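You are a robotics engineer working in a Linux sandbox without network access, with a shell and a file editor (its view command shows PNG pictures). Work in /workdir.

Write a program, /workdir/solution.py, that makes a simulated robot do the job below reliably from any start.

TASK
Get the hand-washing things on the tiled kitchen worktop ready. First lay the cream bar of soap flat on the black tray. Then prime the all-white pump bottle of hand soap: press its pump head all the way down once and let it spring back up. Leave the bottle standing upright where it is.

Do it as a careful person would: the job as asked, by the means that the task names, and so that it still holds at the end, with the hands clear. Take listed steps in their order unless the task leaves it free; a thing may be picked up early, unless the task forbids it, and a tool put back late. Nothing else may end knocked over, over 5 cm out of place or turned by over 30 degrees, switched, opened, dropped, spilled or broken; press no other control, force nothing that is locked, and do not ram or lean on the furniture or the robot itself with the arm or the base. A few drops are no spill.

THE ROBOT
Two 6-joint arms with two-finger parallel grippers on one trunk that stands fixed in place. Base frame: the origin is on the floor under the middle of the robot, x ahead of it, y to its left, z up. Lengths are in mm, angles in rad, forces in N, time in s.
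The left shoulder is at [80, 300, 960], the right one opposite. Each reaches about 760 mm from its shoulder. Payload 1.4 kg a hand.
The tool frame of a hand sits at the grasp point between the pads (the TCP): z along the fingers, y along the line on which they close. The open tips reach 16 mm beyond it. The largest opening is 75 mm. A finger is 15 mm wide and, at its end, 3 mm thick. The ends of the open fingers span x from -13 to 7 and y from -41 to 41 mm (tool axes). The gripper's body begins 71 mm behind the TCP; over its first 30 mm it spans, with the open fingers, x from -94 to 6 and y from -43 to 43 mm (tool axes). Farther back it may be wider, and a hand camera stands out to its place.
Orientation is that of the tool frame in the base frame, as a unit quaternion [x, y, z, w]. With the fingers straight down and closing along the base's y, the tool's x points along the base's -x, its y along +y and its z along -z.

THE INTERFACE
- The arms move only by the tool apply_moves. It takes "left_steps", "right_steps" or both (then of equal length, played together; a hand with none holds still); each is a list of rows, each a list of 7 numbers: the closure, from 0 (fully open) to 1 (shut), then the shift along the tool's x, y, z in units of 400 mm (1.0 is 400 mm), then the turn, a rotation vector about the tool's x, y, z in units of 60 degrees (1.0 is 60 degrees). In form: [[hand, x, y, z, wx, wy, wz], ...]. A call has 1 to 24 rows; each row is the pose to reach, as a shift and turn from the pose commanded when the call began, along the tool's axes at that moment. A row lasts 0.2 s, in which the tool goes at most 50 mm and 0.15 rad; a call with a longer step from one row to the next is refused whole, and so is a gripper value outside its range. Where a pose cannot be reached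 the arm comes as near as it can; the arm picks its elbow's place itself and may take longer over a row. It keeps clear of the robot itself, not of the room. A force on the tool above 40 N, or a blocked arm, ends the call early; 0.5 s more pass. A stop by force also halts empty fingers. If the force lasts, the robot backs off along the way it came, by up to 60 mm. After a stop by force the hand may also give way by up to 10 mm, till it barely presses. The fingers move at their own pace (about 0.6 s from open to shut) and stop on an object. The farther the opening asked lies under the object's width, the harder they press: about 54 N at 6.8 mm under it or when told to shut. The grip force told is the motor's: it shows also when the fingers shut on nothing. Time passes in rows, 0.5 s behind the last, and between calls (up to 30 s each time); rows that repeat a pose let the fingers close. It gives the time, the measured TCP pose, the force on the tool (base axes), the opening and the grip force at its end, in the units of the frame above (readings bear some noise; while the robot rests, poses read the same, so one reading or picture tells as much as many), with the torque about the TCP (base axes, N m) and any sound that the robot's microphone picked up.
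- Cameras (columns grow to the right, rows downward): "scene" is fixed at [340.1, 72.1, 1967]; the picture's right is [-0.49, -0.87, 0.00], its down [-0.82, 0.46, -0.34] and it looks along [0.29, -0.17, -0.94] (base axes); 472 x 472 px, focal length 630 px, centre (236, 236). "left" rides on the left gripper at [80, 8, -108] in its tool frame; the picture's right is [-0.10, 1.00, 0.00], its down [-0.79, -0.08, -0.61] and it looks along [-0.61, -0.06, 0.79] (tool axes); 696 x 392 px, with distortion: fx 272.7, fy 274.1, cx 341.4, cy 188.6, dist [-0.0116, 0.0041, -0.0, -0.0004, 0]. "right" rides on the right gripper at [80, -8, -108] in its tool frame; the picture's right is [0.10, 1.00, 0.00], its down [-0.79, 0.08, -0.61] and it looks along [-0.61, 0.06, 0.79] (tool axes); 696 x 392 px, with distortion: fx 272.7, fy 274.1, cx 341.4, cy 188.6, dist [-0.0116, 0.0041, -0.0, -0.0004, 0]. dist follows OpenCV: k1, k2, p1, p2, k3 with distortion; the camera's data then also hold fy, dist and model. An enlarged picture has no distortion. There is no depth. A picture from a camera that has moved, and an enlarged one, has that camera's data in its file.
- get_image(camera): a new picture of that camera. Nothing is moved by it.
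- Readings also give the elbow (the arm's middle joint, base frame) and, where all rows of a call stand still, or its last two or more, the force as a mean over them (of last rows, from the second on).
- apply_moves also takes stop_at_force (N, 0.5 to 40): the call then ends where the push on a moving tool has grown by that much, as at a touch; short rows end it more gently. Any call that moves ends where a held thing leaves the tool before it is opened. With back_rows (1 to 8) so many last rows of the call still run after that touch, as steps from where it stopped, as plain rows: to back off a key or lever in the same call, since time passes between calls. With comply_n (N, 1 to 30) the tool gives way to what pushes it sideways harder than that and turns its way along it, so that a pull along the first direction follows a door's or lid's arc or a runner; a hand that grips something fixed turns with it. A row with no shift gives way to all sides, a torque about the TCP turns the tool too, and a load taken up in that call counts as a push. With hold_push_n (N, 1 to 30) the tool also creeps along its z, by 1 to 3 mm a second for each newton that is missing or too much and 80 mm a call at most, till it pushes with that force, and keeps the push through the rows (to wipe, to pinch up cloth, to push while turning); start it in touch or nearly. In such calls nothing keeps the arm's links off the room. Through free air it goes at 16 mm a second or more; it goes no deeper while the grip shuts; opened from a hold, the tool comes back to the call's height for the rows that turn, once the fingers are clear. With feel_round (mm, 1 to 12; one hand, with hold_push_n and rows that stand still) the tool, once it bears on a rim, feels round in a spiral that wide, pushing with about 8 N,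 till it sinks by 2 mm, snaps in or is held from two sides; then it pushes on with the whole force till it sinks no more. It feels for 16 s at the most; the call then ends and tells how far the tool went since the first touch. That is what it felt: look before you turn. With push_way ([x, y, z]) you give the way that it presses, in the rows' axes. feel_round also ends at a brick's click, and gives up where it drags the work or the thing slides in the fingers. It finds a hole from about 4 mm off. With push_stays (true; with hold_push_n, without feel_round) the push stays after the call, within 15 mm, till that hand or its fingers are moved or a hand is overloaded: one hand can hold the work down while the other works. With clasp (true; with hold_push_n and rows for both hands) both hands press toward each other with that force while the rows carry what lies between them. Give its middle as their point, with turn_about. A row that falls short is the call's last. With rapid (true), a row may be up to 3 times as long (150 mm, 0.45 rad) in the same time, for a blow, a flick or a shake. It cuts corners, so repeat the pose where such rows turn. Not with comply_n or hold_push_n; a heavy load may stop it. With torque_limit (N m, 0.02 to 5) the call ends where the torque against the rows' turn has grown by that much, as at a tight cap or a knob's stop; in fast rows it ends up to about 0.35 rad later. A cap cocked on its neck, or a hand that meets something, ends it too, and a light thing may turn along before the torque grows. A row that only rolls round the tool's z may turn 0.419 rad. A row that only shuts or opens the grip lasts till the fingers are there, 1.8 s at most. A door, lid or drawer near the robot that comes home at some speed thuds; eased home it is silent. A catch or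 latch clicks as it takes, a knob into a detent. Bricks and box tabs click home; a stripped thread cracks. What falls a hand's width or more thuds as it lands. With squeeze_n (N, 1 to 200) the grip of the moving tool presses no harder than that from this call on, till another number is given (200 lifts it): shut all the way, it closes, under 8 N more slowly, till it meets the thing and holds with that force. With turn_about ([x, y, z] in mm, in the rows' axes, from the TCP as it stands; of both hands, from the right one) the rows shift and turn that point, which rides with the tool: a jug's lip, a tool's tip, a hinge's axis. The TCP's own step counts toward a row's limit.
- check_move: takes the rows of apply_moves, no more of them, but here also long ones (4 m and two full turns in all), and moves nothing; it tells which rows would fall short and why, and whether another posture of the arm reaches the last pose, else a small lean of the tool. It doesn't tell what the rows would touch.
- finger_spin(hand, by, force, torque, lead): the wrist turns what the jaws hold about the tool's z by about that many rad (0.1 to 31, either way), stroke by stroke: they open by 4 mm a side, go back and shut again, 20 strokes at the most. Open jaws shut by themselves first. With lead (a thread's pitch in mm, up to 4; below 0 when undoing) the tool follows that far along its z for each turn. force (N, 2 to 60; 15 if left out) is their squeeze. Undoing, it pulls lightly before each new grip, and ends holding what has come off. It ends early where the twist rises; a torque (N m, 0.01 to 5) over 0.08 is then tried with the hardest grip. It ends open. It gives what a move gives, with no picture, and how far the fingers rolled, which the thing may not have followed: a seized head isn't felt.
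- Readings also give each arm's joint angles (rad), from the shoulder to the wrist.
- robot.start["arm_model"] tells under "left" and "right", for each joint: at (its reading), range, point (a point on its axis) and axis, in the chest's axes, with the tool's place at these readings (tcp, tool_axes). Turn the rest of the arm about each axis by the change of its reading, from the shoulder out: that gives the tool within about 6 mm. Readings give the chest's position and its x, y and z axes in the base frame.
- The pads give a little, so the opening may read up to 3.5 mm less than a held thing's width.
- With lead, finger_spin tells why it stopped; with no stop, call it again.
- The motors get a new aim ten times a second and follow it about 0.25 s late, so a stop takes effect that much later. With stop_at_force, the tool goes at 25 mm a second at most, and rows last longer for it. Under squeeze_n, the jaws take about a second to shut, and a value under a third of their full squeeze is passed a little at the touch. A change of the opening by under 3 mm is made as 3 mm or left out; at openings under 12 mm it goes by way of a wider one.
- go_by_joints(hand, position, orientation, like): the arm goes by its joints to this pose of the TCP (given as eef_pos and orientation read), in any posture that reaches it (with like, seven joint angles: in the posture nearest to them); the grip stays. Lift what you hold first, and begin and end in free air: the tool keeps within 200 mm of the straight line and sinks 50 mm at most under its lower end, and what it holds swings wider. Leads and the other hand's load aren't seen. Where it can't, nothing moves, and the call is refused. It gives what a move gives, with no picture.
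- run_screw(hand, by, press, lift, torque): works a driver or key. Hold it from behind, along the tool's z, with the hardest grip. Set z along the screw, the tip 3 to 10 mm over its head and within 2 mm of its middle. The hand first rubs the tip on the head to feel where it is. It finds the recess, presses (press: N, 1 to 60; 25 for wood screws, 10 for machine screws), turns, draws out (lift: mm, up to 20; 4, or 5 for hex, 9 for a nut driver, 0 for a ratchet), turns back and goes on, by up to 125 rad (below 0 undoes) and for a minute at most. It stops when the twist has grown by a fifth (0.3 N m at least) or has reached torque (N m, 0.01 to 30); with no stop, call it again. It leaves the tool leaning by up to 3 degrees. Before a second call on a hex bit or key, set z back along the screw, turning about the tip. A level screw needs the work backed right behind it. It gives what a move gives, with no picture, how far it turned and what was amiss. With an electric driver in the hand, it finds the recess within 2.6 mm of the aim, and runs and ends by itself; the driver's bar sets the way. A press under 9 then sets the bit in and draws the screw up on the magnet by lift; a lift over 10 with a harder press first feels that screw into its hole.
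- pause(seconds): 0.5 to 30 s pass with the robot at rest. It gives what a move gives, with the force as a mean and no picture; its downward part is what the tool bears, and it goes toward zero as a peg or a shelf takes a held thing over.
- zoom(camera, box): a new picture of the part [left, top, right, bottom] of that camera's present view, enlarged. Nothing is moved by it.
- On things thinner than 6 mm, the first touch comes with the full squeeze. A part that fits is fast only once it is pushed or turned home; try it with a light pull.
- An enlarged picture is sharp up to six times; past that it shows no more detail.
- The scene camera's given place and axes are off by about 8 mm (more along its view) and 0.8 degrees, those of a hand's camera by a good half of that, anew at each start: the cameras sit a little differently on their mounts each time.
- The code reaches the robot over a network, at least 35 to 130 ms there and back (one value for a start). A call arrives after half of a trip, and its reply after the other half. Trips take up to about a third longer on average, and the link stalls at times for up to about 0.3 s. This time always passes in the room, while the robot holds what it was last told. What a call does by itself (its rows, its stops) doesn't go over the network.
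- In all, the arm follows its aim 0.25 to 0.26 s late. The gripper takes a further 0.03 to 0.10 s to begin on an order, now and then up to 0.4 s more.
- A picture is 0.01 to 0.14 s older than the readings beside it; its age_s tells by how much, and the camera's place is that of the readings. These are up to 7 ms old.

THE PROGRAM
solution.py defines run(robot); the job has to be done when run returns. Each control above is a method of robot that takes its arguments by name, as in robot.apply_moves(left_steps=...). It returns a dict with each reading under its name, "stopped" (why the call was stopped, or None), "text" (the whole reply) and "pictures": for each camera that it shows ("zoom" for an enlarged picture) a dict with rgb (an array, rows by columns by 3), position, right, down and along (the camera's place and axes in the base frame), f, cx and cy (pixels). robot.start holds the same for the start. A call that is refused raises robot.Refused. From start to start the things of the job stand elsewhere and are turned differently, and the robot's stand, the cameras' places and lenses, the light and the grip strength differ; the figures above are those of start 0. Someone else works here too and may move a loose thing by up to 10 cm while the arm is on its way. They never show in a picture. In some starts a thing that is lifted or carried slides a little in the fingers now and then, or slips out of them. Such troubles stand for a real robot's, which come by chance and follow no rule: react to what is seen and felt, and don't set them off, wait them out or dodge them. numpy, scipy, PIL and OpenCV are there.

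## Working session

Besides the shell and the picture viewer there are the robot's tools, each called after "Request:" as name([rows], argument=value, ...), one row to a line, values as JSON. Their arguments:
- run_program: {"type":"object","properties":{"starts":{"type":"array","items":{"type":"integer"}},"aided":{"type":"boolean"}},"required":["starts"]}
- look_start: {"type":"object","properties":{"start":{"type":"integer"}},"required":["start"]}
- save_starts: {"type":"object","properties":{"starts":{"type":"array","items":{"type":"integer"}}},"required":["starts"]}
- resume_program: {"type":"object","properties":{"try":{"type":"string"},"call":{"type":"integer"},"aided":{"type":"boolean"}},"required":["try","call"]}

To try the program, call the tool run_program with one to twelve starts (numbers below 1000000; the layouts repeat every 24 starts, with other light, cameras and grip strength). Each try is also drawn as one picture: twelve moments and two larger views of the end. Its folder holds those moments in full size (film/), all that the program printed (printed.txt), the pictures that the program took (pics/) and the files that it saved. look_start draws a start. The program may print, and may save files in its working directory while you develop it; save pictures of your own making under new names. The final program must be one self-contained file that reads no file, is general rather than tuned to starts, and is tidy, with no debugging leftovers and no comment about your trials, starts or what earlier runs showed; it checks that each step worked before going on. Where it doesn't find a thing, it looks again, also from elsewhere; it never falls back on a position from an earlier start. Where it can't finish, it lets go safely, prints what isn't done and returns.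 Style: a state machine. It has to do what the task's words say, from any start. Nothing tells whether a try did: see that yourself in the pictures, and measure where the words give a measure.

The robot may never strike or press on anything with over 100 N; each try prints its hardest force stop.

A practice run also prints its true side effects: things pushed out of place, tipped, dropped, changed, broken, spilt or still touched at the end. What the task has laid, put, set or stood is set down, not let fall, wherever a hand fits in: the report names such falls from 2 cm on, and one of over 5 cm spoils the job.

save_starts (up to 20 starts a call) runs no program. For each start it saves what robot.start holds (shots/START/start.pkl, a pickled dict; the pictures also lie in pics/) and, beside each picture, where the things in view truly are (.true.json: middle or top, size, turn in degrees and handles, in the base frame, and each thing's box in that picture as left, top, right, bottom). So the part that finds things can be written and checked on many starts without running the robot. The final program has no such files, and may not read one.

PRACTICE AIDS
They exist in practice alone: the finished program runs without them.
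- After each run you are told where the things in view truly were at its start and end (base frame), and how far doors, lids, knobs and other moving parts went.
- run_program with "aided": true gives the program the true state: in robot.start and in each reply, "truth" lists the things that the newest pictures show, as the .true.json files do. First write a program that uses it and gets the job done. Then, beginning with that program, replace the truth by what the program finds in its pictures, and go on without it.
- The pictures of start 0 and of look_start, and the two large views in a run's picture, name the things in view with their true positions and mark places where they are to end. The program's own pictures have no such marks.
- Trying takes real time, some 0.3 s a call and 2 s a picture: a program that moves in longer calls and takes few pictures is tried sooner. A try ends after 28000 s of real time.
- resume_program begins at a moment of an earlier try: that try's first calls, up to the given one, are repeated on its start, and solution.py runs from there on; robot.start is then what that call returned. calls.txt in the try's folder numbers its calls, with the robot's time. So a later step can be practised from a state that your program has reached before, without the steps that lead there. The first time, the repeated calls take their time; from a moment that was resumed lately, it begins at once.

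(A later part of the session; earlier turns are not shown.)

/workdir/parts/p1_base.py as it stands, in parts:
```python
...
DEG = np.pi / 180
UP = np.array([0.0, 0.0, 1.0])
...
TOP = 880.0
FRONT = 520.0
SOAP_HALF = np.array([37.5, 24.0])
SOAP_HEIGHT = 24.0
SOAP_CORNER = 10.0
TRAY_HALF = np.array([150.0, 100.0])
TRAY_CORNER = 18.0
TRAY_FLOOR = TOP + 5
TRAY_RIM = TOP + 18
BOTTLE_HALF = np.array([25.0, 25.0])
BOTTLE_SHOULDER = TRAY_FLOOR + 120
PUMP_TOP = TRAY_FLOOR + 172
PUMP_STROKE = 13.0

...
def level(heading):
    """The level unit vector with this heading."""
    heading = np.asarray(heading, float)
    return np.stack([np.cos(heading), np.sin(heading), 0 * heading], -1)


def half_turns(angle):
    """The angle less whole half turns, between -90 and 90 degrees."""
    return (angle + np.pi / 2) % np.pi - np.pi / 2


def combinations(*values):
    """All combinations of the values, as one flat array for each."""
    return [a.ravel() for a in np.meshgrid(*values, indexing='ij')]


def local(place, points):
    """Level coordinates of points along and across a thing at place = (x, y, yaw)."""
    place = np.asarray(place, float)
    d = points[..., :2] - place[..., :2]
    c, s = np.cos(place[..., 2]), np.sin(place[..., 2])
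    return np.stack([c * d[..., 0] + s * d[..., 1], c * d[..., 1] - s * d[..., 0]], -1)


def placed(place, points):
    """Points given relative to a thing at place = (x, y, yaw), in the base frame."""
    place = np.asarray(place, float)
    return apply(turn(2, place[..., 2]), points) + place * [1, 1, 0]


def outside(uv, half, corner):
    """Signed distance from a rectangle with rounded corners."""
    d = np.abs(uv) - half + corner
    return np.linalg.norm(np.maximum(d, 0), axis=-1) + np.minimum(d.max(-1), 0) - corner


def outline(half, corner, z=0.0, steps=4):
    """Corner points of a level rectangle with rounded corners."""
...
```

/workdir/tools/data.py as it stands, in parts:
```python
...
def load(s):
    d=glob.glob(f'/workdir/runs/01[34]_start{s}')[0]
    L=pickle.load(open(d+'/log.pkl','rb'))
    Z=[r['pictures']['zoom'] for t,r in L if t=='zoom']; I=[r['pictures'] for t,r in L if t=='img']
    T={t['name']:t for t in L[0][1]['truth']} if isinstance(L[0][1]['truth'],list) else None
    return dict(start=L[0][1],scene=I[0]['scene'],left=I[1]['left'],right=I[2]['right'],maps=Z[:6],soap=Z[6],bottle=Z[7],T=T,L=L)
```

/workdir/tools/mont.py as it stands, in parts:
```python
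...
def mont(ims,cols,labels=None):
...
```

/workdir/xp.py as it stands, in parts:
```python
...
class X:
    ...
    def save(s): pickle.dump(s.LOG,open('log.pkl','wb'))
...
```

View /workdir/view/a.png

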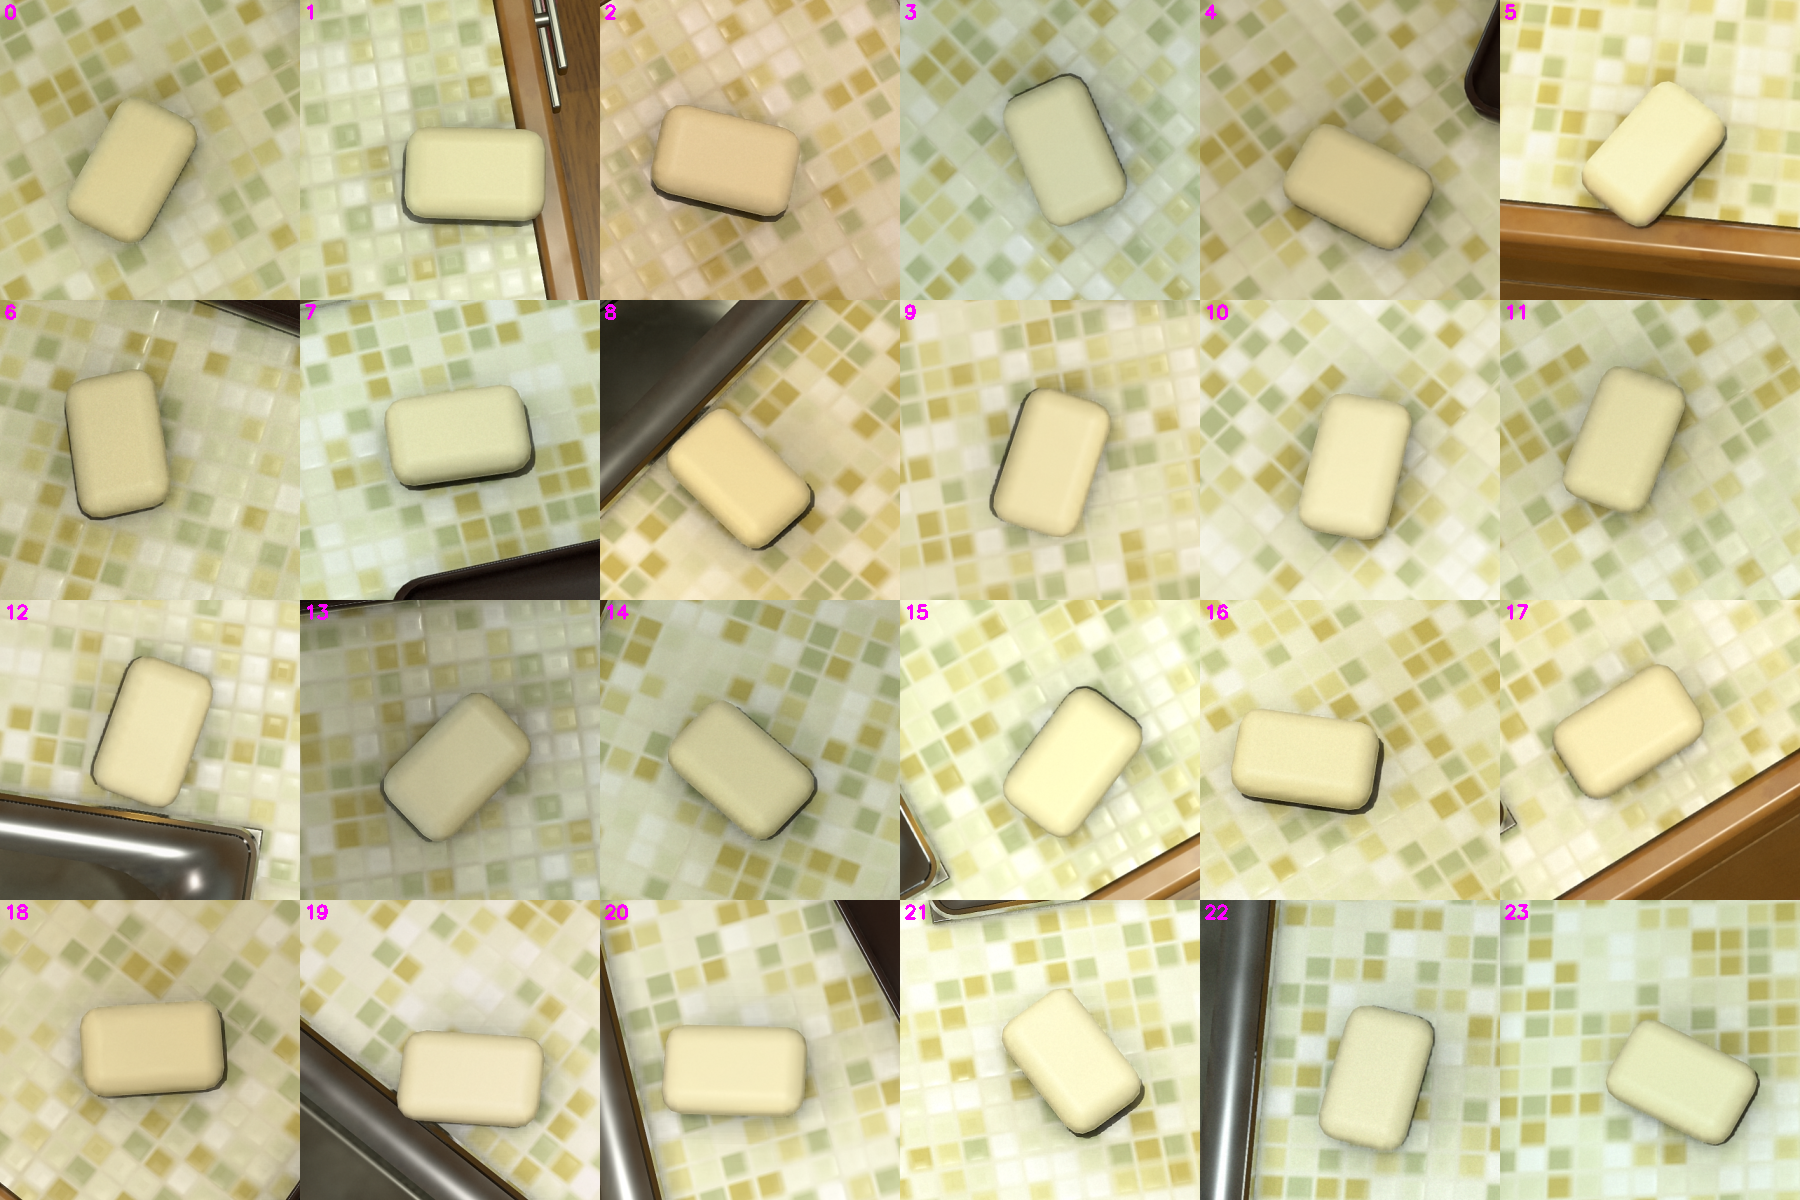

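View /workdir/view/b.png

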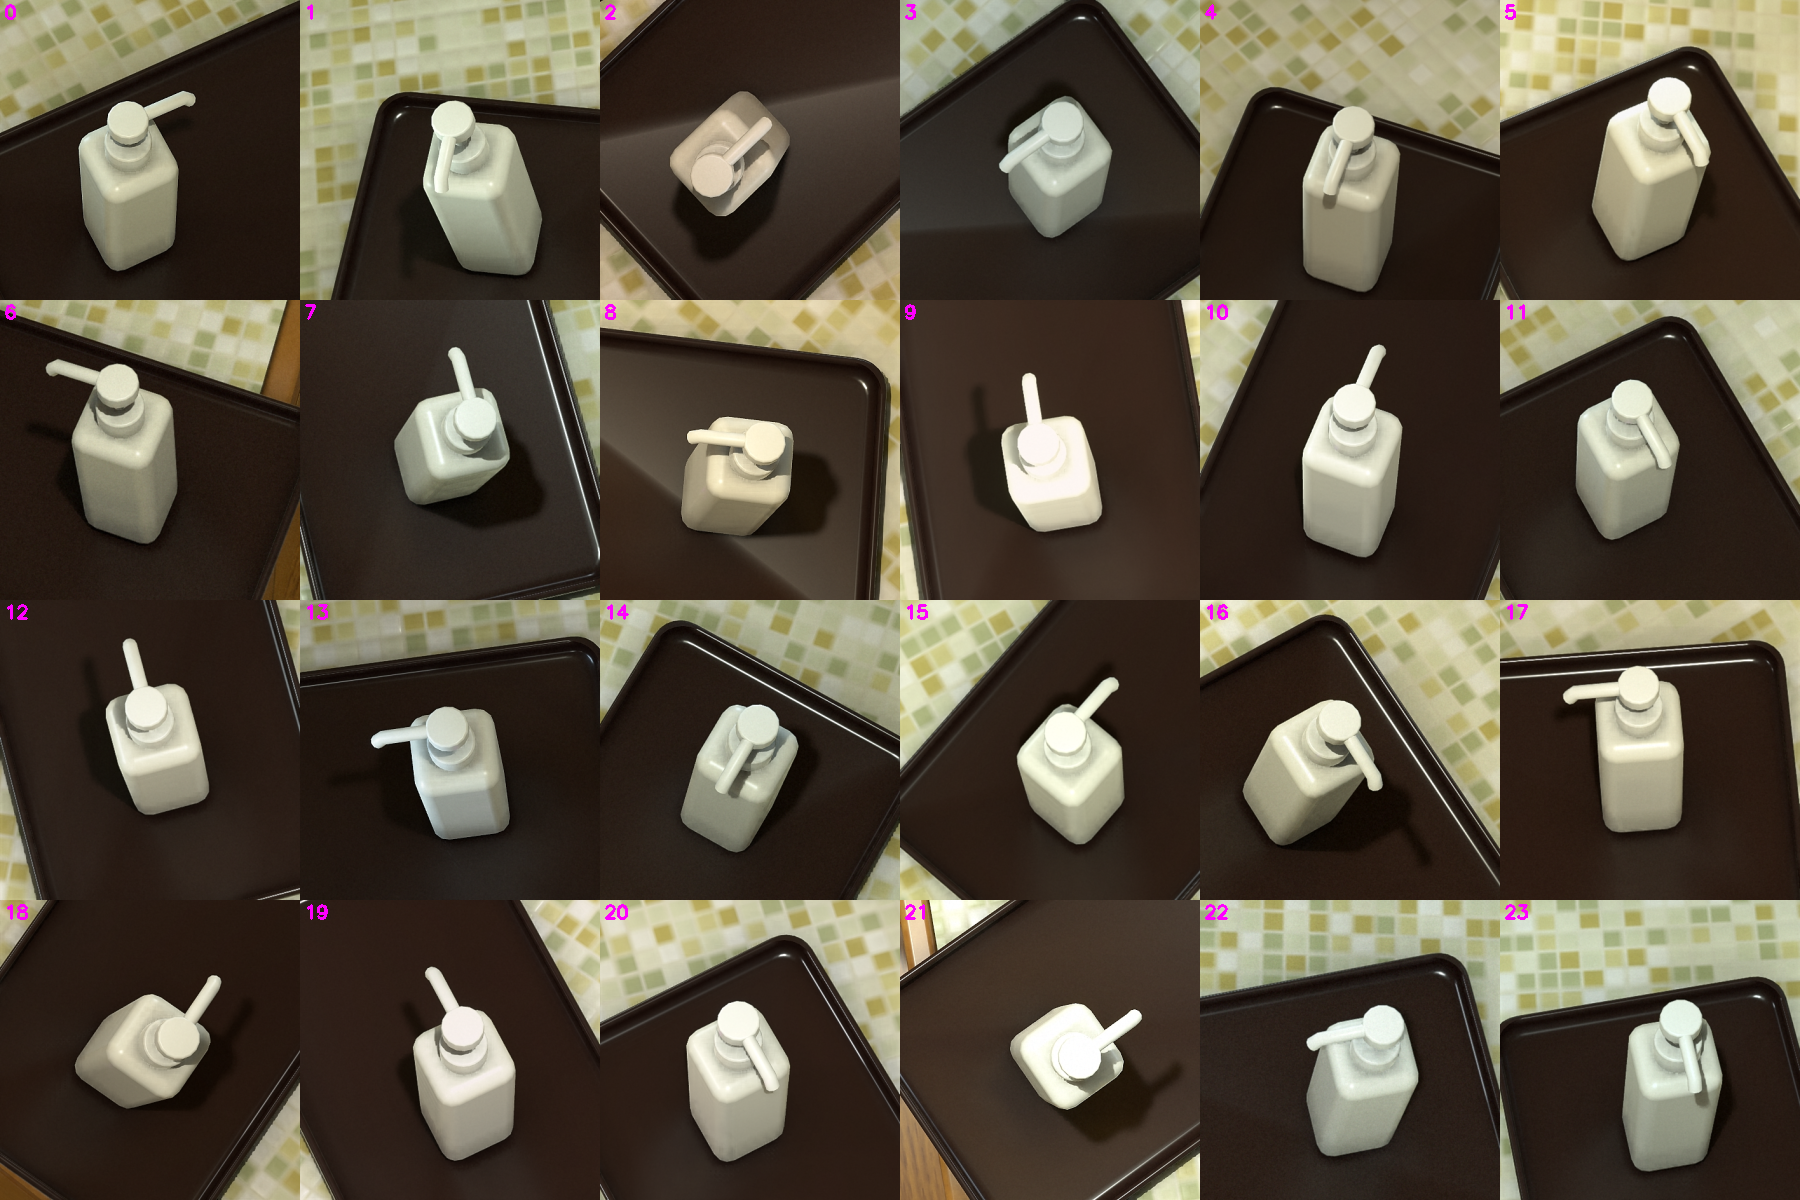

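```bash
cd /workdir && cat > parts/p2_vision.py <<'E'


# ---------------------------------------------------------------- pictures

def blur(image, sigma):
    return cv2.GaussianBlur(image, (0, 0), sigma)


def sample(image, uv):
    """The image's values at these pixel places."""
    flat = np.reshape(uv, (-1, 2)).astype(np.float32)
    maps = np.resize(flat, (-(-len(flat) // 256), 256, 2))
    values = cv2.remap(image, maps, None, cv2.INTER_LINEAR, borderMode=cv2.BORDER_REPLICATE)
    return values.reshape((-1,) + image.shape[2:])[:len(flat)].reshape(uv.shape[:-1] + image.shape[2:])


class View:
    """A picture with its camera. Its tones are brightness, blueness and redness, as logarithms."""

    def __init__(self, picture):
        r, g, b = np.moveaxis(np.log(picture['rgb'].astype(np.float32) + 12), -1, 0)
        self.tones = np.dstack([(r + g) / 2, b - (r + g) / 2, r - g])
        self.size = np.array(r.shape[::-1])
        self.p = np.array(picture['position'], float)
        self.R = Rotation.from_matrix(np.c_[picture['right'], picture['down'], picture['along']]).as_matrix()
        self.focal = np.array([picture['f'], picture.get('fy', picture['f'])])
        self.centre = np.array([picture['cx'], picture['cy']]) - 0.5
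        self.k1, self.k2 = picture.get('dist', (0, 0))[:2]

    def moved(self, p, R):
        view = copy.copy(self)
        view.p, view.R = p, R
        return view

    def stretch(self, xy):
        r2 = np.minimum((xy ** 2).sum(-1, keepdims=True), 4)
        return 1 + self.k1 * r2 + self.k2 * r2 ** 2

    def project(self, points):
        d = (points - self.p) @ self.R
        xy = d[..., :2] / np.maximum(d[..., 2:], 1)
        return xy * self.stretch(xy) * self.focal + self.centre

    def ray(self, uv):
        xy = (uv - self.centre) / self.focal
        xy = xy / self.stretch(xy)
        return np.concatenate([xy, np.ones_like(xy[..., :1])], -1) @ self.R.T

    def shows(self, uv):
        return ((uv > 1) & (uv < self.size - 2)).all(-1)

    def scale(self, point):
        """Pixels to a millimetre at this point."""
        return self.focal[0] / np.linalg.norm(point - self.p)

    def plan(self, points):
        """The tones at these points, and which of them are in view."""
        uv = self.project(points)
        return sample(self.tones, uv), self.shows(uv)


def ground(step, z):
    """A grid over the part of the worktop that matters."""
    x, y = np.meshgrid(np.arange(420, 1080, step), np.arange(-560, 440, step), indexing='ij')
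    return np.dstack([x, y, np.full(x.shape, z)])


def stencil(half, corner, yaw, step, grow=0.0):
    """The cells of a plan that a rounded rectangle covers, grown by some millimetres."""
    n = int((np.hypot(*half) + 30) / step)
    cells = np.dstack(np.meshgrid(*2 * [np.arange(-n, n + 1) * step], indexing='ij'))
    return (outside(local([0, 0, yaw], cells), half, corner) < grow).astype(np.float32)


def mean_under(image, mask):
    return cv2.filter2D(image, -1, mask / mask.sum(), borderType=cv2.BORDER_REPLICATE)


def peaks(scores, points, yaws, count, apart):
    """The best places (x, y, yaw) in plans of scores, one plan for each yaw."""
    best, which = np.max(scores, 0), np.argmax(scores, 0)
    places = []
    for _ in range(count):
        cell = np.unravel_index(best.argmax(), best.shape)
        places.append(np.r_[points[cell][:2], yaws[which[cell]]])
        best[np.linalg.norm(points - points[cell], axis=-1) < apart] = -np.inf
    return places


# ---------------------------------------------------------------- finding things

def block(half, corner, low, high, bevel):
    """The corner points of an upright block with rounded edges."""
    rings = []
    for angle in np.radians([0, 45, 90]):
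        inset, rise = bevel * (1 - np.cos(angle)), bevel * (1 - np.sin(angle))
        rings += [outline(half - inset, max(corner - inset, 0), z) for z in (low + rise, high - rise)]
    return np.concatenate(rings)


def drum(radius, low, high):
    return np.concatenate([outline(np.full(2, radius), radius, z, steps=6) for z in (low, high)])


SOAP_SHAPE = [block(SOAP_HALF, SOAP_CORNER, 0, SOAP_HEIGHT, 9)]
TRAY_SHAPE = [outline(TRAY_HALF, TRAY_CORNER, TRAY_RIM - TOP - 2)]
BOTTLE_SHAPE = [
    block(BOTTLE_HALF, 7, 0, BOTTLE_HEIGHT, 5),
    drum(13.5, BOTTLE_HEIGHT + 10, BOTTLE_HEIGHT + 24),
    drum(PUMP_RADIUS, PUMP_HEIGHT - 11, PUMP_HEIGHT),
    block(np.array([SPOUT / 2, 4.0]), 4, PUMP_HEIGHT - 10, PUMP_HEIGHT - 2, 3) + [SPOUT / 2, 0, 0],
]


def silhouette(view, shape, place, base):
    """Pixels along the outline of a thing made of convex parts, and their outward normals."""
    hulls = []
    for part in shape:
        corners = view.project(placed(place, part) + base * UP).astype(np.float32)
        corners = cv2.convexHull(corners, clockwise=False)[:, 0]
        sides = np.roll(corners, -1, 0) - corners
        lengths = np.linalg.norm(sides, axis=1) + 1e-6
        hulls.append((corners, sides, lengths, sides[:, ::-1] * [1, -1] / lengths[:, None]))
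    points, normals = [], []
    for hull, count in zip(hulls, (96, 32, 32, 32)):
        corners, sides, lengths, outward = hull
        ends = np.cumsum(lengths)
        along = (np.arange(count) + 0.5) / count * ends[-1]
        k = np.searchsorted(ends, along)
        uv = corners[k] + sides[k] * (1 - (ends[k] - along) / lengths[k])[:, None]
        seen = view.shows(uv)
        for other in hulls:
            if other is not hull:
                seen &= ((uv[:, None] - other[0]) * other[3]).sum(-1).max(1) > 0
        points.append(uv[seen])
        normals.append(outward[k][seen])
    return np.concatenate(points), np.concatenate(normals)


def fit_outline(view, shape, guesses, base, merit, spread=(5, 5, 0.1, 0)):
    """The (x, y, yaw) and base height near the guesses at which the outline has most merit.

    merit(inner, outer) judges the tones on the two sides of the outline. Gives them and the merit.
    """
    spread = np.array(spread, float)
    free = np.flatnonzero(spread)
    scale = view.scale(np.r_[guesses[0][:2], base])
    states = [np.r_[guess, base] for guess in guesses]
    for gap, keep, share in ((3.5, 3, 1.0), (1.2, 1, 0.3)):
        gap = max(gap * scale, 1.3)
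        tones = blur(view.tones, gap / 2.2)

        def loss(step, start):
            state = start.copy()
            state[free] += step * spread[free] * share
            uv, normals = silhouette(view, shape, state[:3], state[3])
            if len(uv) < 20:
                return 0.0
            return -np.mean(merit(sample(tones, uv - gap * normals), sample(tones, uv + gap * normals)))

        simplex = np.vstack([np.zeros(len(free)), np.eye(len(free))])
        fits = []
        for state in sorted(states, key=lambda s: loss(simplex[0], s))[:keep]:
            found = minimize(loss, simplex[0], (state,), 'Nelder-Mead',
                             options=dict(initial_simplex=simplex, xatol=0.06, fatol=1))
            state[free] += found.x * spread[free] * share
            fits.append((found.fun, state))
        least, state = min(fits, key=lambda fit: fit[0])
        states = [state]
    return state[:3], state[3], -least


def contrast(inner, outer):
    """How clearly two sets of tones differ, from 0 to 1."""
    return np.tanh(np.linalg.norm((inner - outer) * [5, 10, 10], axis=-1))


def tray_places(view):
    """Likely places of the tray: a dark rectangle with a bright surround."""
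    points = ground(4.0, TRAY_RIM)
    tones, seen = view.plan(points)
    dark = np.where(seen, tones[..., 0] < np.percentile(tones[seen, 0], 85) - 0.85, 0.5).astype(np.float32)
    yaws = np.arange(0, 180, 4) * DEG
    scores = []
    for yaw in yaws:
        core, inner, outer = (stencil(TRAY_HALF, TRAY_CORNER, yaw, 4.0, grow) for grow in (-25, 0, 20))
        scores.append(mean_under(dark, core) + mean_under(dark, inner - core) - 2 * mean_under(dark, outer - inner))
    return peaks(scores, points, yaws, 2, 80)


def fit_tray(view, guess):
    place, _, merit = fit_outline(view, TRAY_SHAPE, [guess], TOP,
                                  lambda inner, outer: np.tanh(2 * (outer - inner)[:, 0]))
    return place, merit


def tile_tones(view):
    """The usual brightness of the tiles, their usual blueness and that of the white ones."""
    tones, seen = view.plan(ground(4.0, TOP)[30:])
    tones = tones[seen]
    tones = tones[tones[:, 0] > np.percentile(tones[:, 0], 85) - 0.3]
    return np.median(tones[:, 0]), np.median(tones[:, 1]), np.percentile(tones[:, 1], 95)


def soap_places(view):
    """Likely places of the soap: a bright, yellowish patch of one even colour."""
    bright, usual, _ = tile_tones(view)
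    points = ground(2.0, TOP + SOAP_HEIGHT - 5)
    tones, seen = view.plan(points)
    tones = blur(tones, 0.8)
    yaws = np.arange(0, 180, 15) * DEG
    scores = []
    for yaw in yaws:
        mask = stencil(SOAP_HALF, SOAP_CORNER, yaw, 2.0, -4)
        mean = mean_under(tones, mask)
        spread = np.sqrt(np.maximum(mean_under(tones ** 2, mask) - mean ** 2, 0))
        odd = np.maximum(np.abs(mean[..., 1] - usual + 0.06) - 0.08, 0) + np.maximum(bright - 0.35 - mean[..., 0], 0)
        scores.append(-(spread @ [0.15, 1, 0.5]) - 0.3 * odd - mean_under(1 - seen.astype(np.float32), mask))
    return peaks(scores, points, yaws, 3, 50)


def fit_soap(view, guess, base, shift=5.0):
    """The soap's place near the guess, and a merit: an even colour within a clear outline."""
    def merit(inner, outer):
        uneven = np.abs(inner[:, 1] - np.median(inner[:, 1])) / 0.1 + np.maximum(np.median(inner[:, 0]) - inner[:, 0] - 0.3, 0) * 3
        return contrast(inner, outer) - np.tanh(uneven ** 2)

    steps = [-1, 0, 1]
    guesses = guess + np.transpose(combinations(steps, steps, steps)) * [shift, shift, 0.15]
    place, _, merit = fit_outline(view, SOAP_SHAPE, guesses, base, merit)
    top = view.plan(placed(place, np.transpose(combinations(np.arange(-28, 29, 4), np.arange(-15, 16, 3), [0.0]))) + (base + SOAP_HEIGHT - 2) * UP)[0]
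    return place, merit, np.percentile(np.abs(top[:, 1] - np.median(top[:, 1])), 80)


def bottle_places(view):
    """Likely places of the bottle: a white upright block with other colours round it."""
    bright, _, white = tile_tones(view)
    tones = blur(view.tones, 0.8)
    whiteness = np.exp(-(np.minimum(tones[..., 1] - white + 0.03, 0) / 0.09) ** 2) * (tones[..., 0] > bright - 0.75)
    whiteness = whiteness.astype(np.float32)
    points = ground(5.0, TRAY_FLOOR)[20:-20, 16:-16]
    ring = level(np.arange(10) * np.pi / 5)
    heights = np.linspace(0, BOTTLE_HEIGHT, 6)[:, None, None] * UP

    def white_at(offsets):
        uv = view.project(points[:, :, None] + offsets.reshape(-1, 3))
        return (sample(whiteness, uv) * view.shows(uv)).mean(-1)

    score = white_at(heights + 20 * ring) - 0.6 * white_at(heights + 48 * ring)
    return peaks([score], points, [0.0], 3, 60)


def fit_bottle(view, guess, base):
    """The bottle's place near the guess, with the heading of its spout as the yaw."""
    def merit(inner, outer):
        return contrast(inner, outer) * np.tanh(np.maximum((inner - outer) @ [2, 6, 0], 0) + 0.2)

    guesses = [np.r_[guess[:2], yaw] for yaw in np.arange(0, 90, 15) * DEG]
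    place, _, _ = fit_outline(view, BOTTLE_SHAPE[:3], guesses, base, merit)
    fits = [fit_outline(view, BOTTLE_SHAPE, [place + [0, 0, k * np.pi / 2]], base, merit, (2, 2, 0.05, 0)) for k in range(4)]
    place, _, merit = max(fits, key=lambda fit: fit[2])
    return place, merit
E
python3 - <<'E'
import re
s=open('/workdir/parts/p1_base.py').read()
s=s.replace("""BOTTLE_SHOULDER = TRAY_FLOOR + 120
PUMP_TOP = TRAY_FLOOR + 172
""","""BOTTLE_HEIGHT = 120.0
PUMP_HEIGHT = 172.0
PUMP_RADIUS = 11.5
SPOUT = 45.0
""")
open('/workdir/parts/p1_base.py','w').write(s)
E
cat > build.sh <<'E'
cd /workdir && cat parts/p*.py > main.py
E
sh build.sh; cat > tools/vtest.py <<'E'
import sys,time; sys.path[:0]=['/workdir','/workdir/tools']
from main import *; from data import *; from mont import *
np.set_printoptions(precision=1,suppress=True,linewidth=200)
def draw(pic,view,shape,place,base,col=(255,0,0)):
    im=pic if isinstance(pic,np.ndarray) else pic['rgb'].copy()
    for u in silhouette(view,shape,place,base)[0]: cv2.circle(im,tuple(int(round(x)) for x in u),1,col,-1)
    return im
if __name__=='__main__':
  A=[];B=[]
  for s in range(24):
    d=load(s); v=View(d['scene']); T=d['T']; t0=time.time()
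    tr,mt=fit_tray(v,tray_places(v)[0]); t1=time.time()
    sp=soap_places(v); vs=View(d['soap']); so,ms,fl=fit_soap(vs,sp[0],TOP); t2=time.time()
    bp=bottle_places(v); vb=View(d['bottle']); bo,mb=fit_bottle(vb,bp[0],TRAY_FLOOR); t3=time.time()
    tt=T['lacquer tray']; ts=T['bar of soap']; hb=np.array(T['hand soap pump']['handles'][0][:2]); sp_=np.array(T['hand soap pump']['centre'][:2])-hb
    e=tr[:2]-tt['centre'][:2]
    print(s,'tray',e,'%.1f %.2f'%(half_turns(tr[2]-tt['yaw']*DEG)/DEG,mt),'| soap',so[:2]-ts['centre'][:2]-e,so[:2]-sp[0][:2],'%.1f %.2f %.3f'%(half_turns(so[2]-ts['yaw']*DEG)/DEG,ms,fl),'| bottle',bo[:2]-hb-e,bo[:2]-bp[0][:2],'%.0f %.2f'%(((bo[2]-np.arctan2(sp_[1],sp_[0]))/DEG+180)%360-180,mb),np.array([t1-t0,t2-t1,t3-t2]))
    rs=lambda i: cv2.resize(i,(300,300),interpolation=cv2.INTER_AREA)
    A.append(rs(draw(d['soap'],vs,SOAP_SHAPE,so,TOP))); B.append(draw(d['bottle'],vb,BOTTLE_SHAPE,bo,TRAY_FLOOR)[60:440,60:440])
  save('view/a.png',mont(A,6)); save('view/b.png',mont(B[:12],4))
E
python3 tools/vtest.py
```

```text
0 tray [-5.1 19.4] 1.1 0.82 | soap [-0.8 -6.7] [ 0.1 -0.3] 0.8 0.57 0.008 | bottle [ 0.9 -1.8] [2.8 3.5] -6 0.86 [0.5 0.7 0.7]
1 tray [-14.9  18.2] 0.2 0.93 | soap [ 179.9 -499.2] [-5. -5.] -72.6 -0.00 0.000 | bottle [ 1.9 -1.6] [-6.  -1.5] 7 0.86 [0.4 0.6 0.7]
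2 tray [ -3.4 -15.4] 0.2 0.93 | soap [-168.6 -165.6] [-5. -5.] 35.4 -0.00 0.042 | bottle [ 0.5 -0.4] [0.1 0.1] -0 0.85 [0.4 0.6 0.7]
3 tray [-6.7 -2.7] -0.2 0.90 | soap [-211.3  -85.3] [-5. -5.] -77.6 -0.00 0.000 | bottle [ 1.7 -0.3] [ 2.  -1.1] -2 0.90 [0.4 0.6 0.6]
4 tray [-17.9  13. ] 0.9 0.81 | soap [-2.2 -4.2] [-2.  -0.3] 0.6 0.59 0.008 | bottle [1.8 0.4] [-4.1 -3.7] 6 0.91 [0.4 0.6 0.7]
5 tray [-4.1 -3.4] 0.1 0.92 | soap [ 526.1 -466.6] [-5. -5.] -80.6 -0.00 0.000 | bottle [ 4.8 -0.4] [-3.3 -2.8] -1 1.00 [0.4 0.6 0.7]
6 tray [21.8 -0.5] -0.1 0.86 | soap [-3.3  0.4] [ 1.5 -2.1] 0.6 0.82 0.009 | bottle [-3.6 -5.3] [-0.7  6.2] 4 0.97 [0.5 0.6 0.7]
7 tray [5.7 5.3] 0.4 0.89 | soap [-252.7 -300.3] [-5. -5.] 26.4 -0.00 0.000 | bottle [-145.7  -58.3] [0. 0.] -90 -0.00 [0.5 0.6 0.4]
8 tray [-11.5  -7.4] 1.5 0.94 | soap [-4.6  0.9] [-1.2 -1.5] 0.9 0.66 0.007 | bottle [2.9 3. ] [-6.6 -4.5] 6 0.89 [0.5 0.7 0.7]
9 tray [ 2.2 10.2] 0.5 0.73 | soap [-356.2   43.8] [-5. -5.] 19.4 -0.00 0.192 | bottle [ 0.1 -1.7] [-2.6  0.4] -1 0.93 [0.5 0.7 0.7]
10 tray [-4.6  3.5] 0.6 0.96 | soap [ 389.6 -409.5] [-5. -5.] -70.6 -0.00 0.174 | bottle [ 2.5 -3.6] [-8.2  7.9] -178 0.97 [0.4 0.6 0.6]
11 tray [11.  10.3] -0.3 0.87 | soap [-275.    11.7] [-5. -5.] -45.6 -0.00 0.000 | bottle [ 1.  -1.6] [-2.  -0.3] -1 0.95 [0.4 0.7 0.8]
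12 tray [-2.8 -8.5] -0.8 0.95 | soap [-174.2  -62.5] [-5. -5.] 2.4 -0.00 0.212 | bottle [ 1.5 -0.5] [-1.3  4.9] -176 0.92 [0.4 0.6 0.6]
13 tray [-4.8  8.6] -0.1 0.95 | soap [-182.2   73.4] [-5. -5.] 44.4 -0.00 0.018 | bottle [ 1.1 -2.3] [-6.6  0.3] 1 1.00 [0.4 0.6 0.7]
14 tray [-11.    0.4] 0.9 0.96 | soap [-1.3  0.2] [ 0.7 -0.5] 0.3 0.66 0.007 | bottle [3.3 0.1] [-4.8 -2.5] -1 1.00 [0.5 0.7 0.7]
15 tray [-14.4  -8.2] -0.4 0.95 | soap [-157.6  -87.8] [-5. -5.] 57.4 -0.00 0.000 | bottle [2.5 0.8] [-2.  -1.5] -2 0.94 [0.5 0.6 0.7]
16 tray [-22.3   6. ] 0.8 0.93 | soap [-0.2  2.5] [ 0.5 -1.5] 3.0 0.59 0.012 | bottle [-194.7  -30. ] [0. 0.] 97 -0.00 [0.5 0.7 0.4]
17 tray [10.7  2.1] -1.4 0.96 | soap [ 146.3 -513.1] [-5. -5.] 5.4 -0.00 0.000 | bottle [ 3.4 -3.6] [-11.    7.5] 89 0.93 [0.4 0.6 0.7]
18 tray [ 0.6 -0.9] 1.1 0.92 | soap [0.4 0.6] [-2.  -2.3] 1.7 0.74 0.009 | bottle [ 1.7 -0.2] [-3.7 -1.2] -2 0.97 [0.4 0.7 0.7]
19 tray [-15.8   4.7] 1.0 0.95 | soap [-2.7  0.2] [0.5 0.9] 0.3 0.76 0.012 | bottle [ 2.7 -2.2] [-3.1  5.5] 177 0.97 [0.5 0.7 0.7]
20 tray [-9.5  9.4] 0.2 0.96 | soap [-266.5  -67.4] [-5. -5.] 9.4 -0.00 0.000 | bottle [3.2 0.2] [ 1.6 -3.4] 4 1.00 [0.4 0.6 0.7]
21 tray [11.6 -6.1] 0.4 0.94 | soap [-222.6 -254.9] [-5. -5.] 84.4 -0.00 0.000 | bottle [-0.1  0.5] [-0.5 -1.6] 6 0.84 [0.4 0.6 0.6]
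22 tray [-12.5 -12.8] 1.4 0.93 | soap [-260.5 -127.2] [-5. -5.] -71.6 -0.00 0.000 | bottle [3.5 1.4] [-3.  -1.4] 1 0.92 [0.4 0.6 0.7]
23 tray [-15.5 -14.8] 0.4 0.94 | soap [-2.6 -2.2] [ 0.9 -1.1] 0.6 0.65 0.012 | bottle [2.8 0.8] [-2.7 -2.1] 1 0.90 [0.4 0.7 0.7]
```

```bash
cd /workdir && python3 - <<'E'
s=open('parts/p2_vision.py').read()
s=s.replace("tones = blur(view.tones, gap / 2.2)","tones = blur(view.tones, gap / 1.5)")
s=s.replace("""    block(np.array([SPOUT / 2, 4.0]), 4, PUMP_HEIGHT - 10, PUMP_HEIGHT - 2, 3) + [SPOUT / 2, 0, 0],
""","")
s=s.replace("np.tanh(2 * (outer - inner)[:, 0])","np.tanh((outer - inner)[:, 0])")
i=s.index("def fit_bottle")
s=s[:i]+'''def fit_bottle(view, guess, base):
    """The bottle's place near the guess, and a merit: whiter or brighter than what lies behind."""
    def merit(inner, outer):
        return np.tanh(np.maximum((inner - outer) @ [1, 4, 0], 0))

    steps = [-5, 0, 5]
    guesses = np.transpose(combinations(steps, steps, np.arange(0, 90, 15) * DEG)) + guess * [1, 1, 0]
    place, _, merit = fit_outline(view, BOTTLE_SHAPE, guesses, base, merit)
    return place, merit
'''
open('parts/p2_vision.py','w').write(s)
E
sh build.sh; cat > /tmp/t.py <<'E'
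import sys,time; sys.path[:0]=['/workdir','/workdir/tools']
from vtest import *
np.set_printoptions(precision=2,suppress=True,linewidth=200)
import main
for s in range(24):
    d=load(s); v=View(d['scene']); T=d['T']; tr,mt=fit_tray(v,tray_places(v)[0]); e=tr[:2]-T['lacquer tray']['centre'][:2]
    ts=T['bar of soap']; so=np.r_[ts['centre'][:2]+e,ts['yaw']*DEG]
    g=np.transpose(combinations(np.arange(-28,29,4),np.arange(-15,16,3),[0.]))
    t=v.plan(placed(so,g)+900*UP)[0]; hb=np.r_[T['hand soap pump']['handles'][0][:2]+e,0]
    b=v.plan(np.array([hb+[0,0,z] for z in range(900,1050,10)]))[0]
    tt=np.array(tile_tones(v))
    print(s,tt,'soap',t.mean(0)-[tt[0],tt[1],0],t.std(0)*10,'bottle',np.percentile(b[:,0],[10,90])-tt[0],np.percentile(b[:,1],[10,90])-tt[2],[p[:2].round() for p in soap_places(v)[:1]],bottle_places(v)[0][:2]-hb[:2])
E
python3 /tmp/t.py
```

```text
0 [ 5.33 -0.25 -0.15] soap [ 0.11 -0.05  0.05] [0.63 0.27 0.12] bottle [-0.23  0.11] [-0.06  0.01] [array([648.,  88.])] [-1.81 -8.55]
1 [ 5.45 -0.21 -0.11] soap [0.13 0.03 0.  ] [0.15 0.32 0.08] bottle [-0.14  0.14] [-0.02  0.04] [array([ 718., -344.])] [ 7.91 -0.41]
2 [ 5.42 -0.26 -0.13] soap [0.07 0.05 0.07] [0.08 0.28 0.08] bottle [0.08 0.09] [0.02 0.05] [array([460., -90.])] [-0.2   0.65]
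3 [ 5.36 -0.15 -0.05] soap [ 0.13 -0.01 -0.  ] [0.1  0.15 0.03] bottle [-0.03  0.14] [-0.    0.04] [array([420., -10.])] [0.01 0.89]
4 [ 5.32 -0.26 -0.17] soap [ 0.16 -0.04  0.06] [0.21 0.12 0.05] bottle [-0.2   0.13] [-0.04  0.02] [array([630.,  58.])] [6.61 3.83]
5 [ 5.37 -0.27 -0.17] soap [0.18 0.03 0.03] [0.23 0.31 0.11] bottle [-0.24  0.08] [-0.05  0.01] [array([1078., -354.])] [7.74 2.53]
6 [ 5.46 -0.22 -0.12] soap [ 0.09 -0.03  0.03] [0.16 0.15 0.06] bottle [-0.36  0.09] [-0.08  0.01] [array([680.,   6.])] [ -2.37 -11.4 ]
7 [ 5.43 -0.15 -0.04] soap [ 0.09 -0.02 -0.01] [0.13 0.15 0.05] bottle [-0.05  0.14] [-0.03  0.04] [array([ 420., -172.])] [-145.73  -58.18]
8 [ 5.49 -0.28 -0.16] soap [0.08 0.01 0.03] [0.18 0.22 0.15] bottle [-0.21  0.08] [-0.07  0.04] [array([754., 166.])] [9.21 7.35]
9 [ 5.41 -0.21 -0.11] soap [ 0.06 -0.04  0.05] [0.55 0.15 0.05] bottle [-0.    0.13] [-0.02  0.03] [array([420.,  46.])] [ 2.26 -6.49]
10 [ 5.49 -0.17 -0.06] soap [0.09 0.01 0.02] [0.08 0.23 0.07] bottle [-0.2   0.08] [-0.08  0.01] [array([1078., -338.])] [ 10.42 -11.45]
11 [ 5.39 -0.2  -0.11] soap [ 0.13 -0.05  0.03] [0.2  0.11 0.05] bottle [-0.21  0.11] [-0.03  0.02] [array([420.,  66.])] [ 3.54 -1.36]
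12 [ 5.46 -0.19 -0.08] soap [0.08 0.01 0.02] [0.09 0.2  0.05] bottle [-0.09  0.12] [-0.05  0.05] [array([460., 104.])] [ 2.85 -5.38]
13 [ 5.23 -0.19 -0.09] soap [ 0.2  -0.03  0.03] [0.26 0.13 0.06] bottle [-0.02  0.28] [0.01 0.05] [array([476., 158.])] [ 7.76 -2.63]
14 [ 5.37 -0.19 -0.09] soap [ 0.11 -0.05  0.02] [0.22 0.1  0.05] bottle [-0.73  0.03] [-0.11  0.01] [array([752., 110.])] [7.98 2.73]
15 [ 5.47 -0.2  -0.1 ] soap [0.12 0.01 0.  ] [0.02 0.22 0.02] bottle [0.   0.11] [-0.01  0.07] [array([420., -16.])] [4.62 2.13]
16 [ 5.45 -0.22 -0.11] soap [0.12 0.02 0.02] [0.11 0.16 0.06] bottle [-0.2   0.09] [-0.08  0.03] [array([600.,  74.])] [-194.57  -30.04]
17 [ 5.52 -0.22 -0.1 ] soap [0.07 0.04 0.  ] [0.03 0.21 0.05] bottle [-0.19  0.07] [-0.08  0.04] [array([ 738., -418.])] [ 13.55 -10.97]
18 [ 5.44 -0.23 -0.12] soap [ 0.1  -0.02  0.05] [0.14 0.16 0.07] bottle [-0.04  0.13] [-0.02  0.05] [array([630., -72.])] [4.87 1.17]
19 [ 5.41 -0.16 -0.07] soap [ 0.13 -0.    0.04] [0.13 0.17 0.03] bottle [-0.24  0.12] [-0.06  0.02] [array([662., 188.])] [ 6.02 -7.69]
20 [ 5.44 -0.17 -0.07] soap [ 0.14 -0.02  0.02] [0.06 0.15 0.1 ] bottle [-0.22  0.11] [-0.05  0.01] [array([420., 108.])] [1.35 3.58]
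21 [ 5.49 -0.17 -0.07] soap [ 0.08 -0.01  0.01] [0.09 0.13 0.04] bottle [0.02 0.09] [0.03 0.06] [array([ 420., -136.])] [0.26 2.1 ]
22 [ 5.39 -0.13 -0.04] soap [ 0.14 -0.04  0.  ] [0.2  0.11 0.06] bottle [-0.21  0.07] [-0.05  0.02] [array([420., -34.])] [6.81 2.85]
23 [ 5.36 -0.15 -0.06] soap [ 0.15 -0.04 -0.02] [0.16 0.1  0.05] bottle [-0.28  0.14] [-0.05  0.03] [array([616.,  92.])] [5.62 3.06]
```

```bash
cd /workdir && python3 - <<'E'
s=open('parts/p2_vision.py').read()
s=s.replace("""    best, which = np.max(scores, 0), np.argmax(scores, 0)
""","""    best, which = np.max(scores, 0), np.argmax(scores, 0)
    best[(points[..., 0] < FRONT) | (points[..., 0] > BACK)] = -np.inf
""")
s=s.replace("""        odd = np.maximum(np.abs(mean[..., 1] - usual + 0.06) - 0.08, 0) + np.maximum(bright - 0.35 - mean[..., 0], 0)
        scores.append(-(spread @ [0.15, 1, 0.5]) - 0.3 * odd - mean_under(1 - seen.astype(np.float32), mask))
    return peaks(scores, points, yaws, 3, 50)""","""        odd = np.maximum(np.abs(mean[..., 1] - usual) - 0.05, 0) + 0.3 * np.maximum(bright + 0.05 - mean[..., 0], 0)
        scores.append(-(spread @ [0.15, 1, 0.5]) - 0.3 * odd - mean_under(1 - seen.astype(np.float32), mask))
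    return peaks(scores, points, yaws, 4, 50)""")
s=s.replace("points = ground(5.0, TRAY_FLOOR)[20:-20, 16:-16]","points = ground(5.0, TRAY_FLOOR)")
open('parts/p2_vision.py','w').write(s)
s=open('parts/p1_base.py').read()
s=s.replace("FRONT = 520.0\n","FRONT = 520.0\nBACK = 1000.0\n")
open('parts/p1_base.py','w').write(s)
E
sh build.sh; sed -i 's/-np.arctan2(sp_\[1\],sp_\[0\]))\/DEG+180)%360-180/-tt["yaw"]*DEG)\/DEG+45)%90-45/' tools/vtest.py; python3 tools/vtest.py
```

```text
0 tray [-5.2 22.6] 1.0 0.61 | soap [-1.  -9.8] [-0.2 -0.2] 0.5 0.54 0.008 | bottle [ 2.1 -5.5] [4. 3.] -2 0.75 [0.5 0.7 0.5]
1 tray [-14.9  18.4] 0.2 0.65 | soap [ 179.9 -499.4] [-5. -5.] -72.6 -0.00 0.000 | bottle [ 2.1 -1.9] [-5.8 -1.5] 4 0.76 [0.5 0.6 0.4]
2 tray [ -2.8 -16.7] -0.0 0.70 | soap [0.6 2.7] [-1.2 -1.9] -0.1 0.67 0.012 | bottle [0.1 1. ] [0.3 0.4] 1 0.66 [0.5 0.7 0.5]
3 tray [-7.  -2.9] -0.2 0.61 | soap [ 0.7 -2.6] [ 0.6 -2.5] -0.5 0.66 0.012 | bottle [ 1.9 -0.1] [ 1.9 -1. ] -0 0.69 [0.4 0.7 0.4]
4 tray [-18.6  13.2] 1.0 0.54 | soap [-1.6 -4.4] [-2.2 -0.3] 1.0 0.56 0.007 | bottle [ 2.9 -0.8] [-3.7 -4.6] 4 0.81 [0.5 0.7 0.5]
5 tray [-3.7 -3.5] 0.0 0.67 | soap [ 167.7 -450.5] [-5. -5.] -65.6 -0.00 0.000 | bottle [ 4.4 -0.3] [-3.3 -2.9] -1 0.93 [0.5 0.6 0.5]
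6 tray [21.4 -0.6] -0.2 0.61 | soap [-2.9  0.6] [ 1.4 -2. ] 0.8 0.78 0.010 | bottle [-2.9 -5. ] [-0.6  6.4] 2 0.89 [0.5 0.7 0.5]
7 tray [5.7 5.2] 0.2 0.63 | soap [0.1 2.7] [-0.2 -2.1] 0.7 0.56 0.009 | bottle [-150.7  -63.2] [-5. -5.] 1 -0.00 [0.5 0.7 0.4]
8 tray [-11.2  -7.3] 1.2 0.73 | soap [ -40.8 -550.7] [-5. -5.] 10.4 -0.00 0.000 | bottle [2.6 2.9] [-6.6 -4.4] 2 0.65 [0.5 0.7 0.5]
9 tray [ 2.7 14.5] 0.5 0.47 | soap [-2.9 -7.9] [-1.1 -2.5] 0.8 0.63 0.011 | bottle [-0.4 -6. ] [-2.6  0.5] 1 0.84 [0.5 0.7 0.5]
10 tray [-4.4  3.5] 0.7 0.73 | soap [-3.5  0.7] [ 0.1 -0.8] 2.1 0.61 0.010 | bottle [ 2.4 -3.5] [-8.  8.] 2 0.91 [0.5 0.7 0.5]
11 tray [10.5 10.4] -0.4 0.59 | soap [ 2.2 -2.5] [-0.3 -1.2] -0.4 0.50 0.006 | bottle [ 1.6 -1.8] [-2.  -0.4] -2 0.87 [0.5 0.7 0.4]
12 tray [-2.9 -8.6] -0.7 0.69 | soap [  95.9 -548.4] [-5. -5.] 17.4 -0.00 0.073 | bottle [ 1.4 -0.7] [-1.5  4.7] 0 0.85 [0.5 0.7 0.5]
13 tray [-4.8  8.6] -0.2 0.70 | soap [  69.8 -448.6] [-5. -5.] 59.4 -0.00 0.000 | bottle [ 1.2 -2.4] [-6.6  0.2] -0 0.91 [0.5 0.6 0.5]
14 tray [-11.    0.3] 0.9 0.71 | soap [-1.4  0.2] [ 0.7 -0.5] 0.2 0.61 0.007 | bottle [3.2 0.1] [-4.8 -2.6] 2 0.92 [0.5 0.7 0.5]
15 tray [-14.6  -8.1] -0.4 0.69 | soap [ 138.6 -501.9] [-5. -5.] -17.6 -0.00 0.000 | bottle [2.4 0.5] [-2.2 -1.6] -2 0.86 [0.5 0.6 0.5]
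16 tray [-22.4   6. ] 0.7 0.68 | soap [0.  2.7] [ 0.6 -1.3] 3.2 0.56 0.012 | bottle [-199.6  -35. ] [-5. -5.] 3 -0.00 [0.5 0.7 0.4]
17 tray [11.5  2. ] -1.4 0.75 | soap [ 145.5 -513. ] [-5. -5.] 5.4 -0.00 0.000 | bottle [ 2.5 -3.3] [-11.1   7.6] -4 0.86 [0.5 0.6 0.5]
18 tray [ 1.1 -1.2] 0.4 0.70 | soap [-0.1  0.9] [-2.  -2.2] 1.8 0.68 0.009 | bottle [ 1.3 -0. ] [-3.6 -1.2] -1 0.91 [0.5 0.7 0.4]
19 tray [-16.    4.7] 1.2 0.72 | soap [  50.  -555.7] [-5. -5.] 63.4 -0.00 0.000 | bottle [ 2.8 -2.3] [-3.2  5.4] 0 0.90 [0.5 0.6 0.5]
20 tray [-9.4  9.4] 0.2 0.74 | soap [  35.4 -535.4] [-5. -5.] 24.4 -0.00 0.000 | bottle [3.1 0.2] [ 1.7 -3.4] -1 0.93 [0.5 0.7 0.5]
21 tray [11.7 -6.1] 0.5 0.68 | soap [-2.8  0.3] [-1.1 -1.8] -0.2 0.35 0.014 | bottle [0.2 0.4] [-0.1 -1.7] 1 0.72 [0.5 0.7 0.5]
22 tray [-12.8 -12.9] 1.5 0.66 | soap [-1.8 -3.2] [-0.7 -1.1] 0.6 0.69 0.011 | bottle [3.8 1.6] [-3.  -1.3] -1 0.79 [0.5 0.7 0.4]
23 tray [-15.6 -15.1] 0.4 0.69 | soap [-3.8 -4.1] [-0.4 -3.1] 0.7 0.57 0.013 | bottle [2.8 1.1] [-2.8 -2. ] -1 0.82 [0.5 0.7 0.5]
```

```bash
cd /workdir && cat > /tmp/t.py <<'E'
import sys,time; sys.path[:0]=['/workdir','/workdir/tools']
from vtest import *
A=[]
for s in (1,17,7,16,0,9):
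    d=load(s); v=View(d['scene']); im=d['scene']['rgb'].copy()
    for k,p in enumerate(soap_places(v)): draw(im,v,SOAP_SHAPE,p,TOP,(255,0,0) if k==0 else (255,0,255))
    for k,p in enumerate(bottle_places(v)): draw(im,v,BOTTLE_SHAPE,p,TOP,(0,0,255) if k==0 else (0,255,255))
    tr,_=fit_tray(v,tray_places(v)[0]); draw(im,v,TRAY_SHAPE,tr,TOP,(0,255,0))
    A.append(im)
save('view/a.png',mont(A,3))
E
python3 /tmp/t.py
```

```text
(no output)
```

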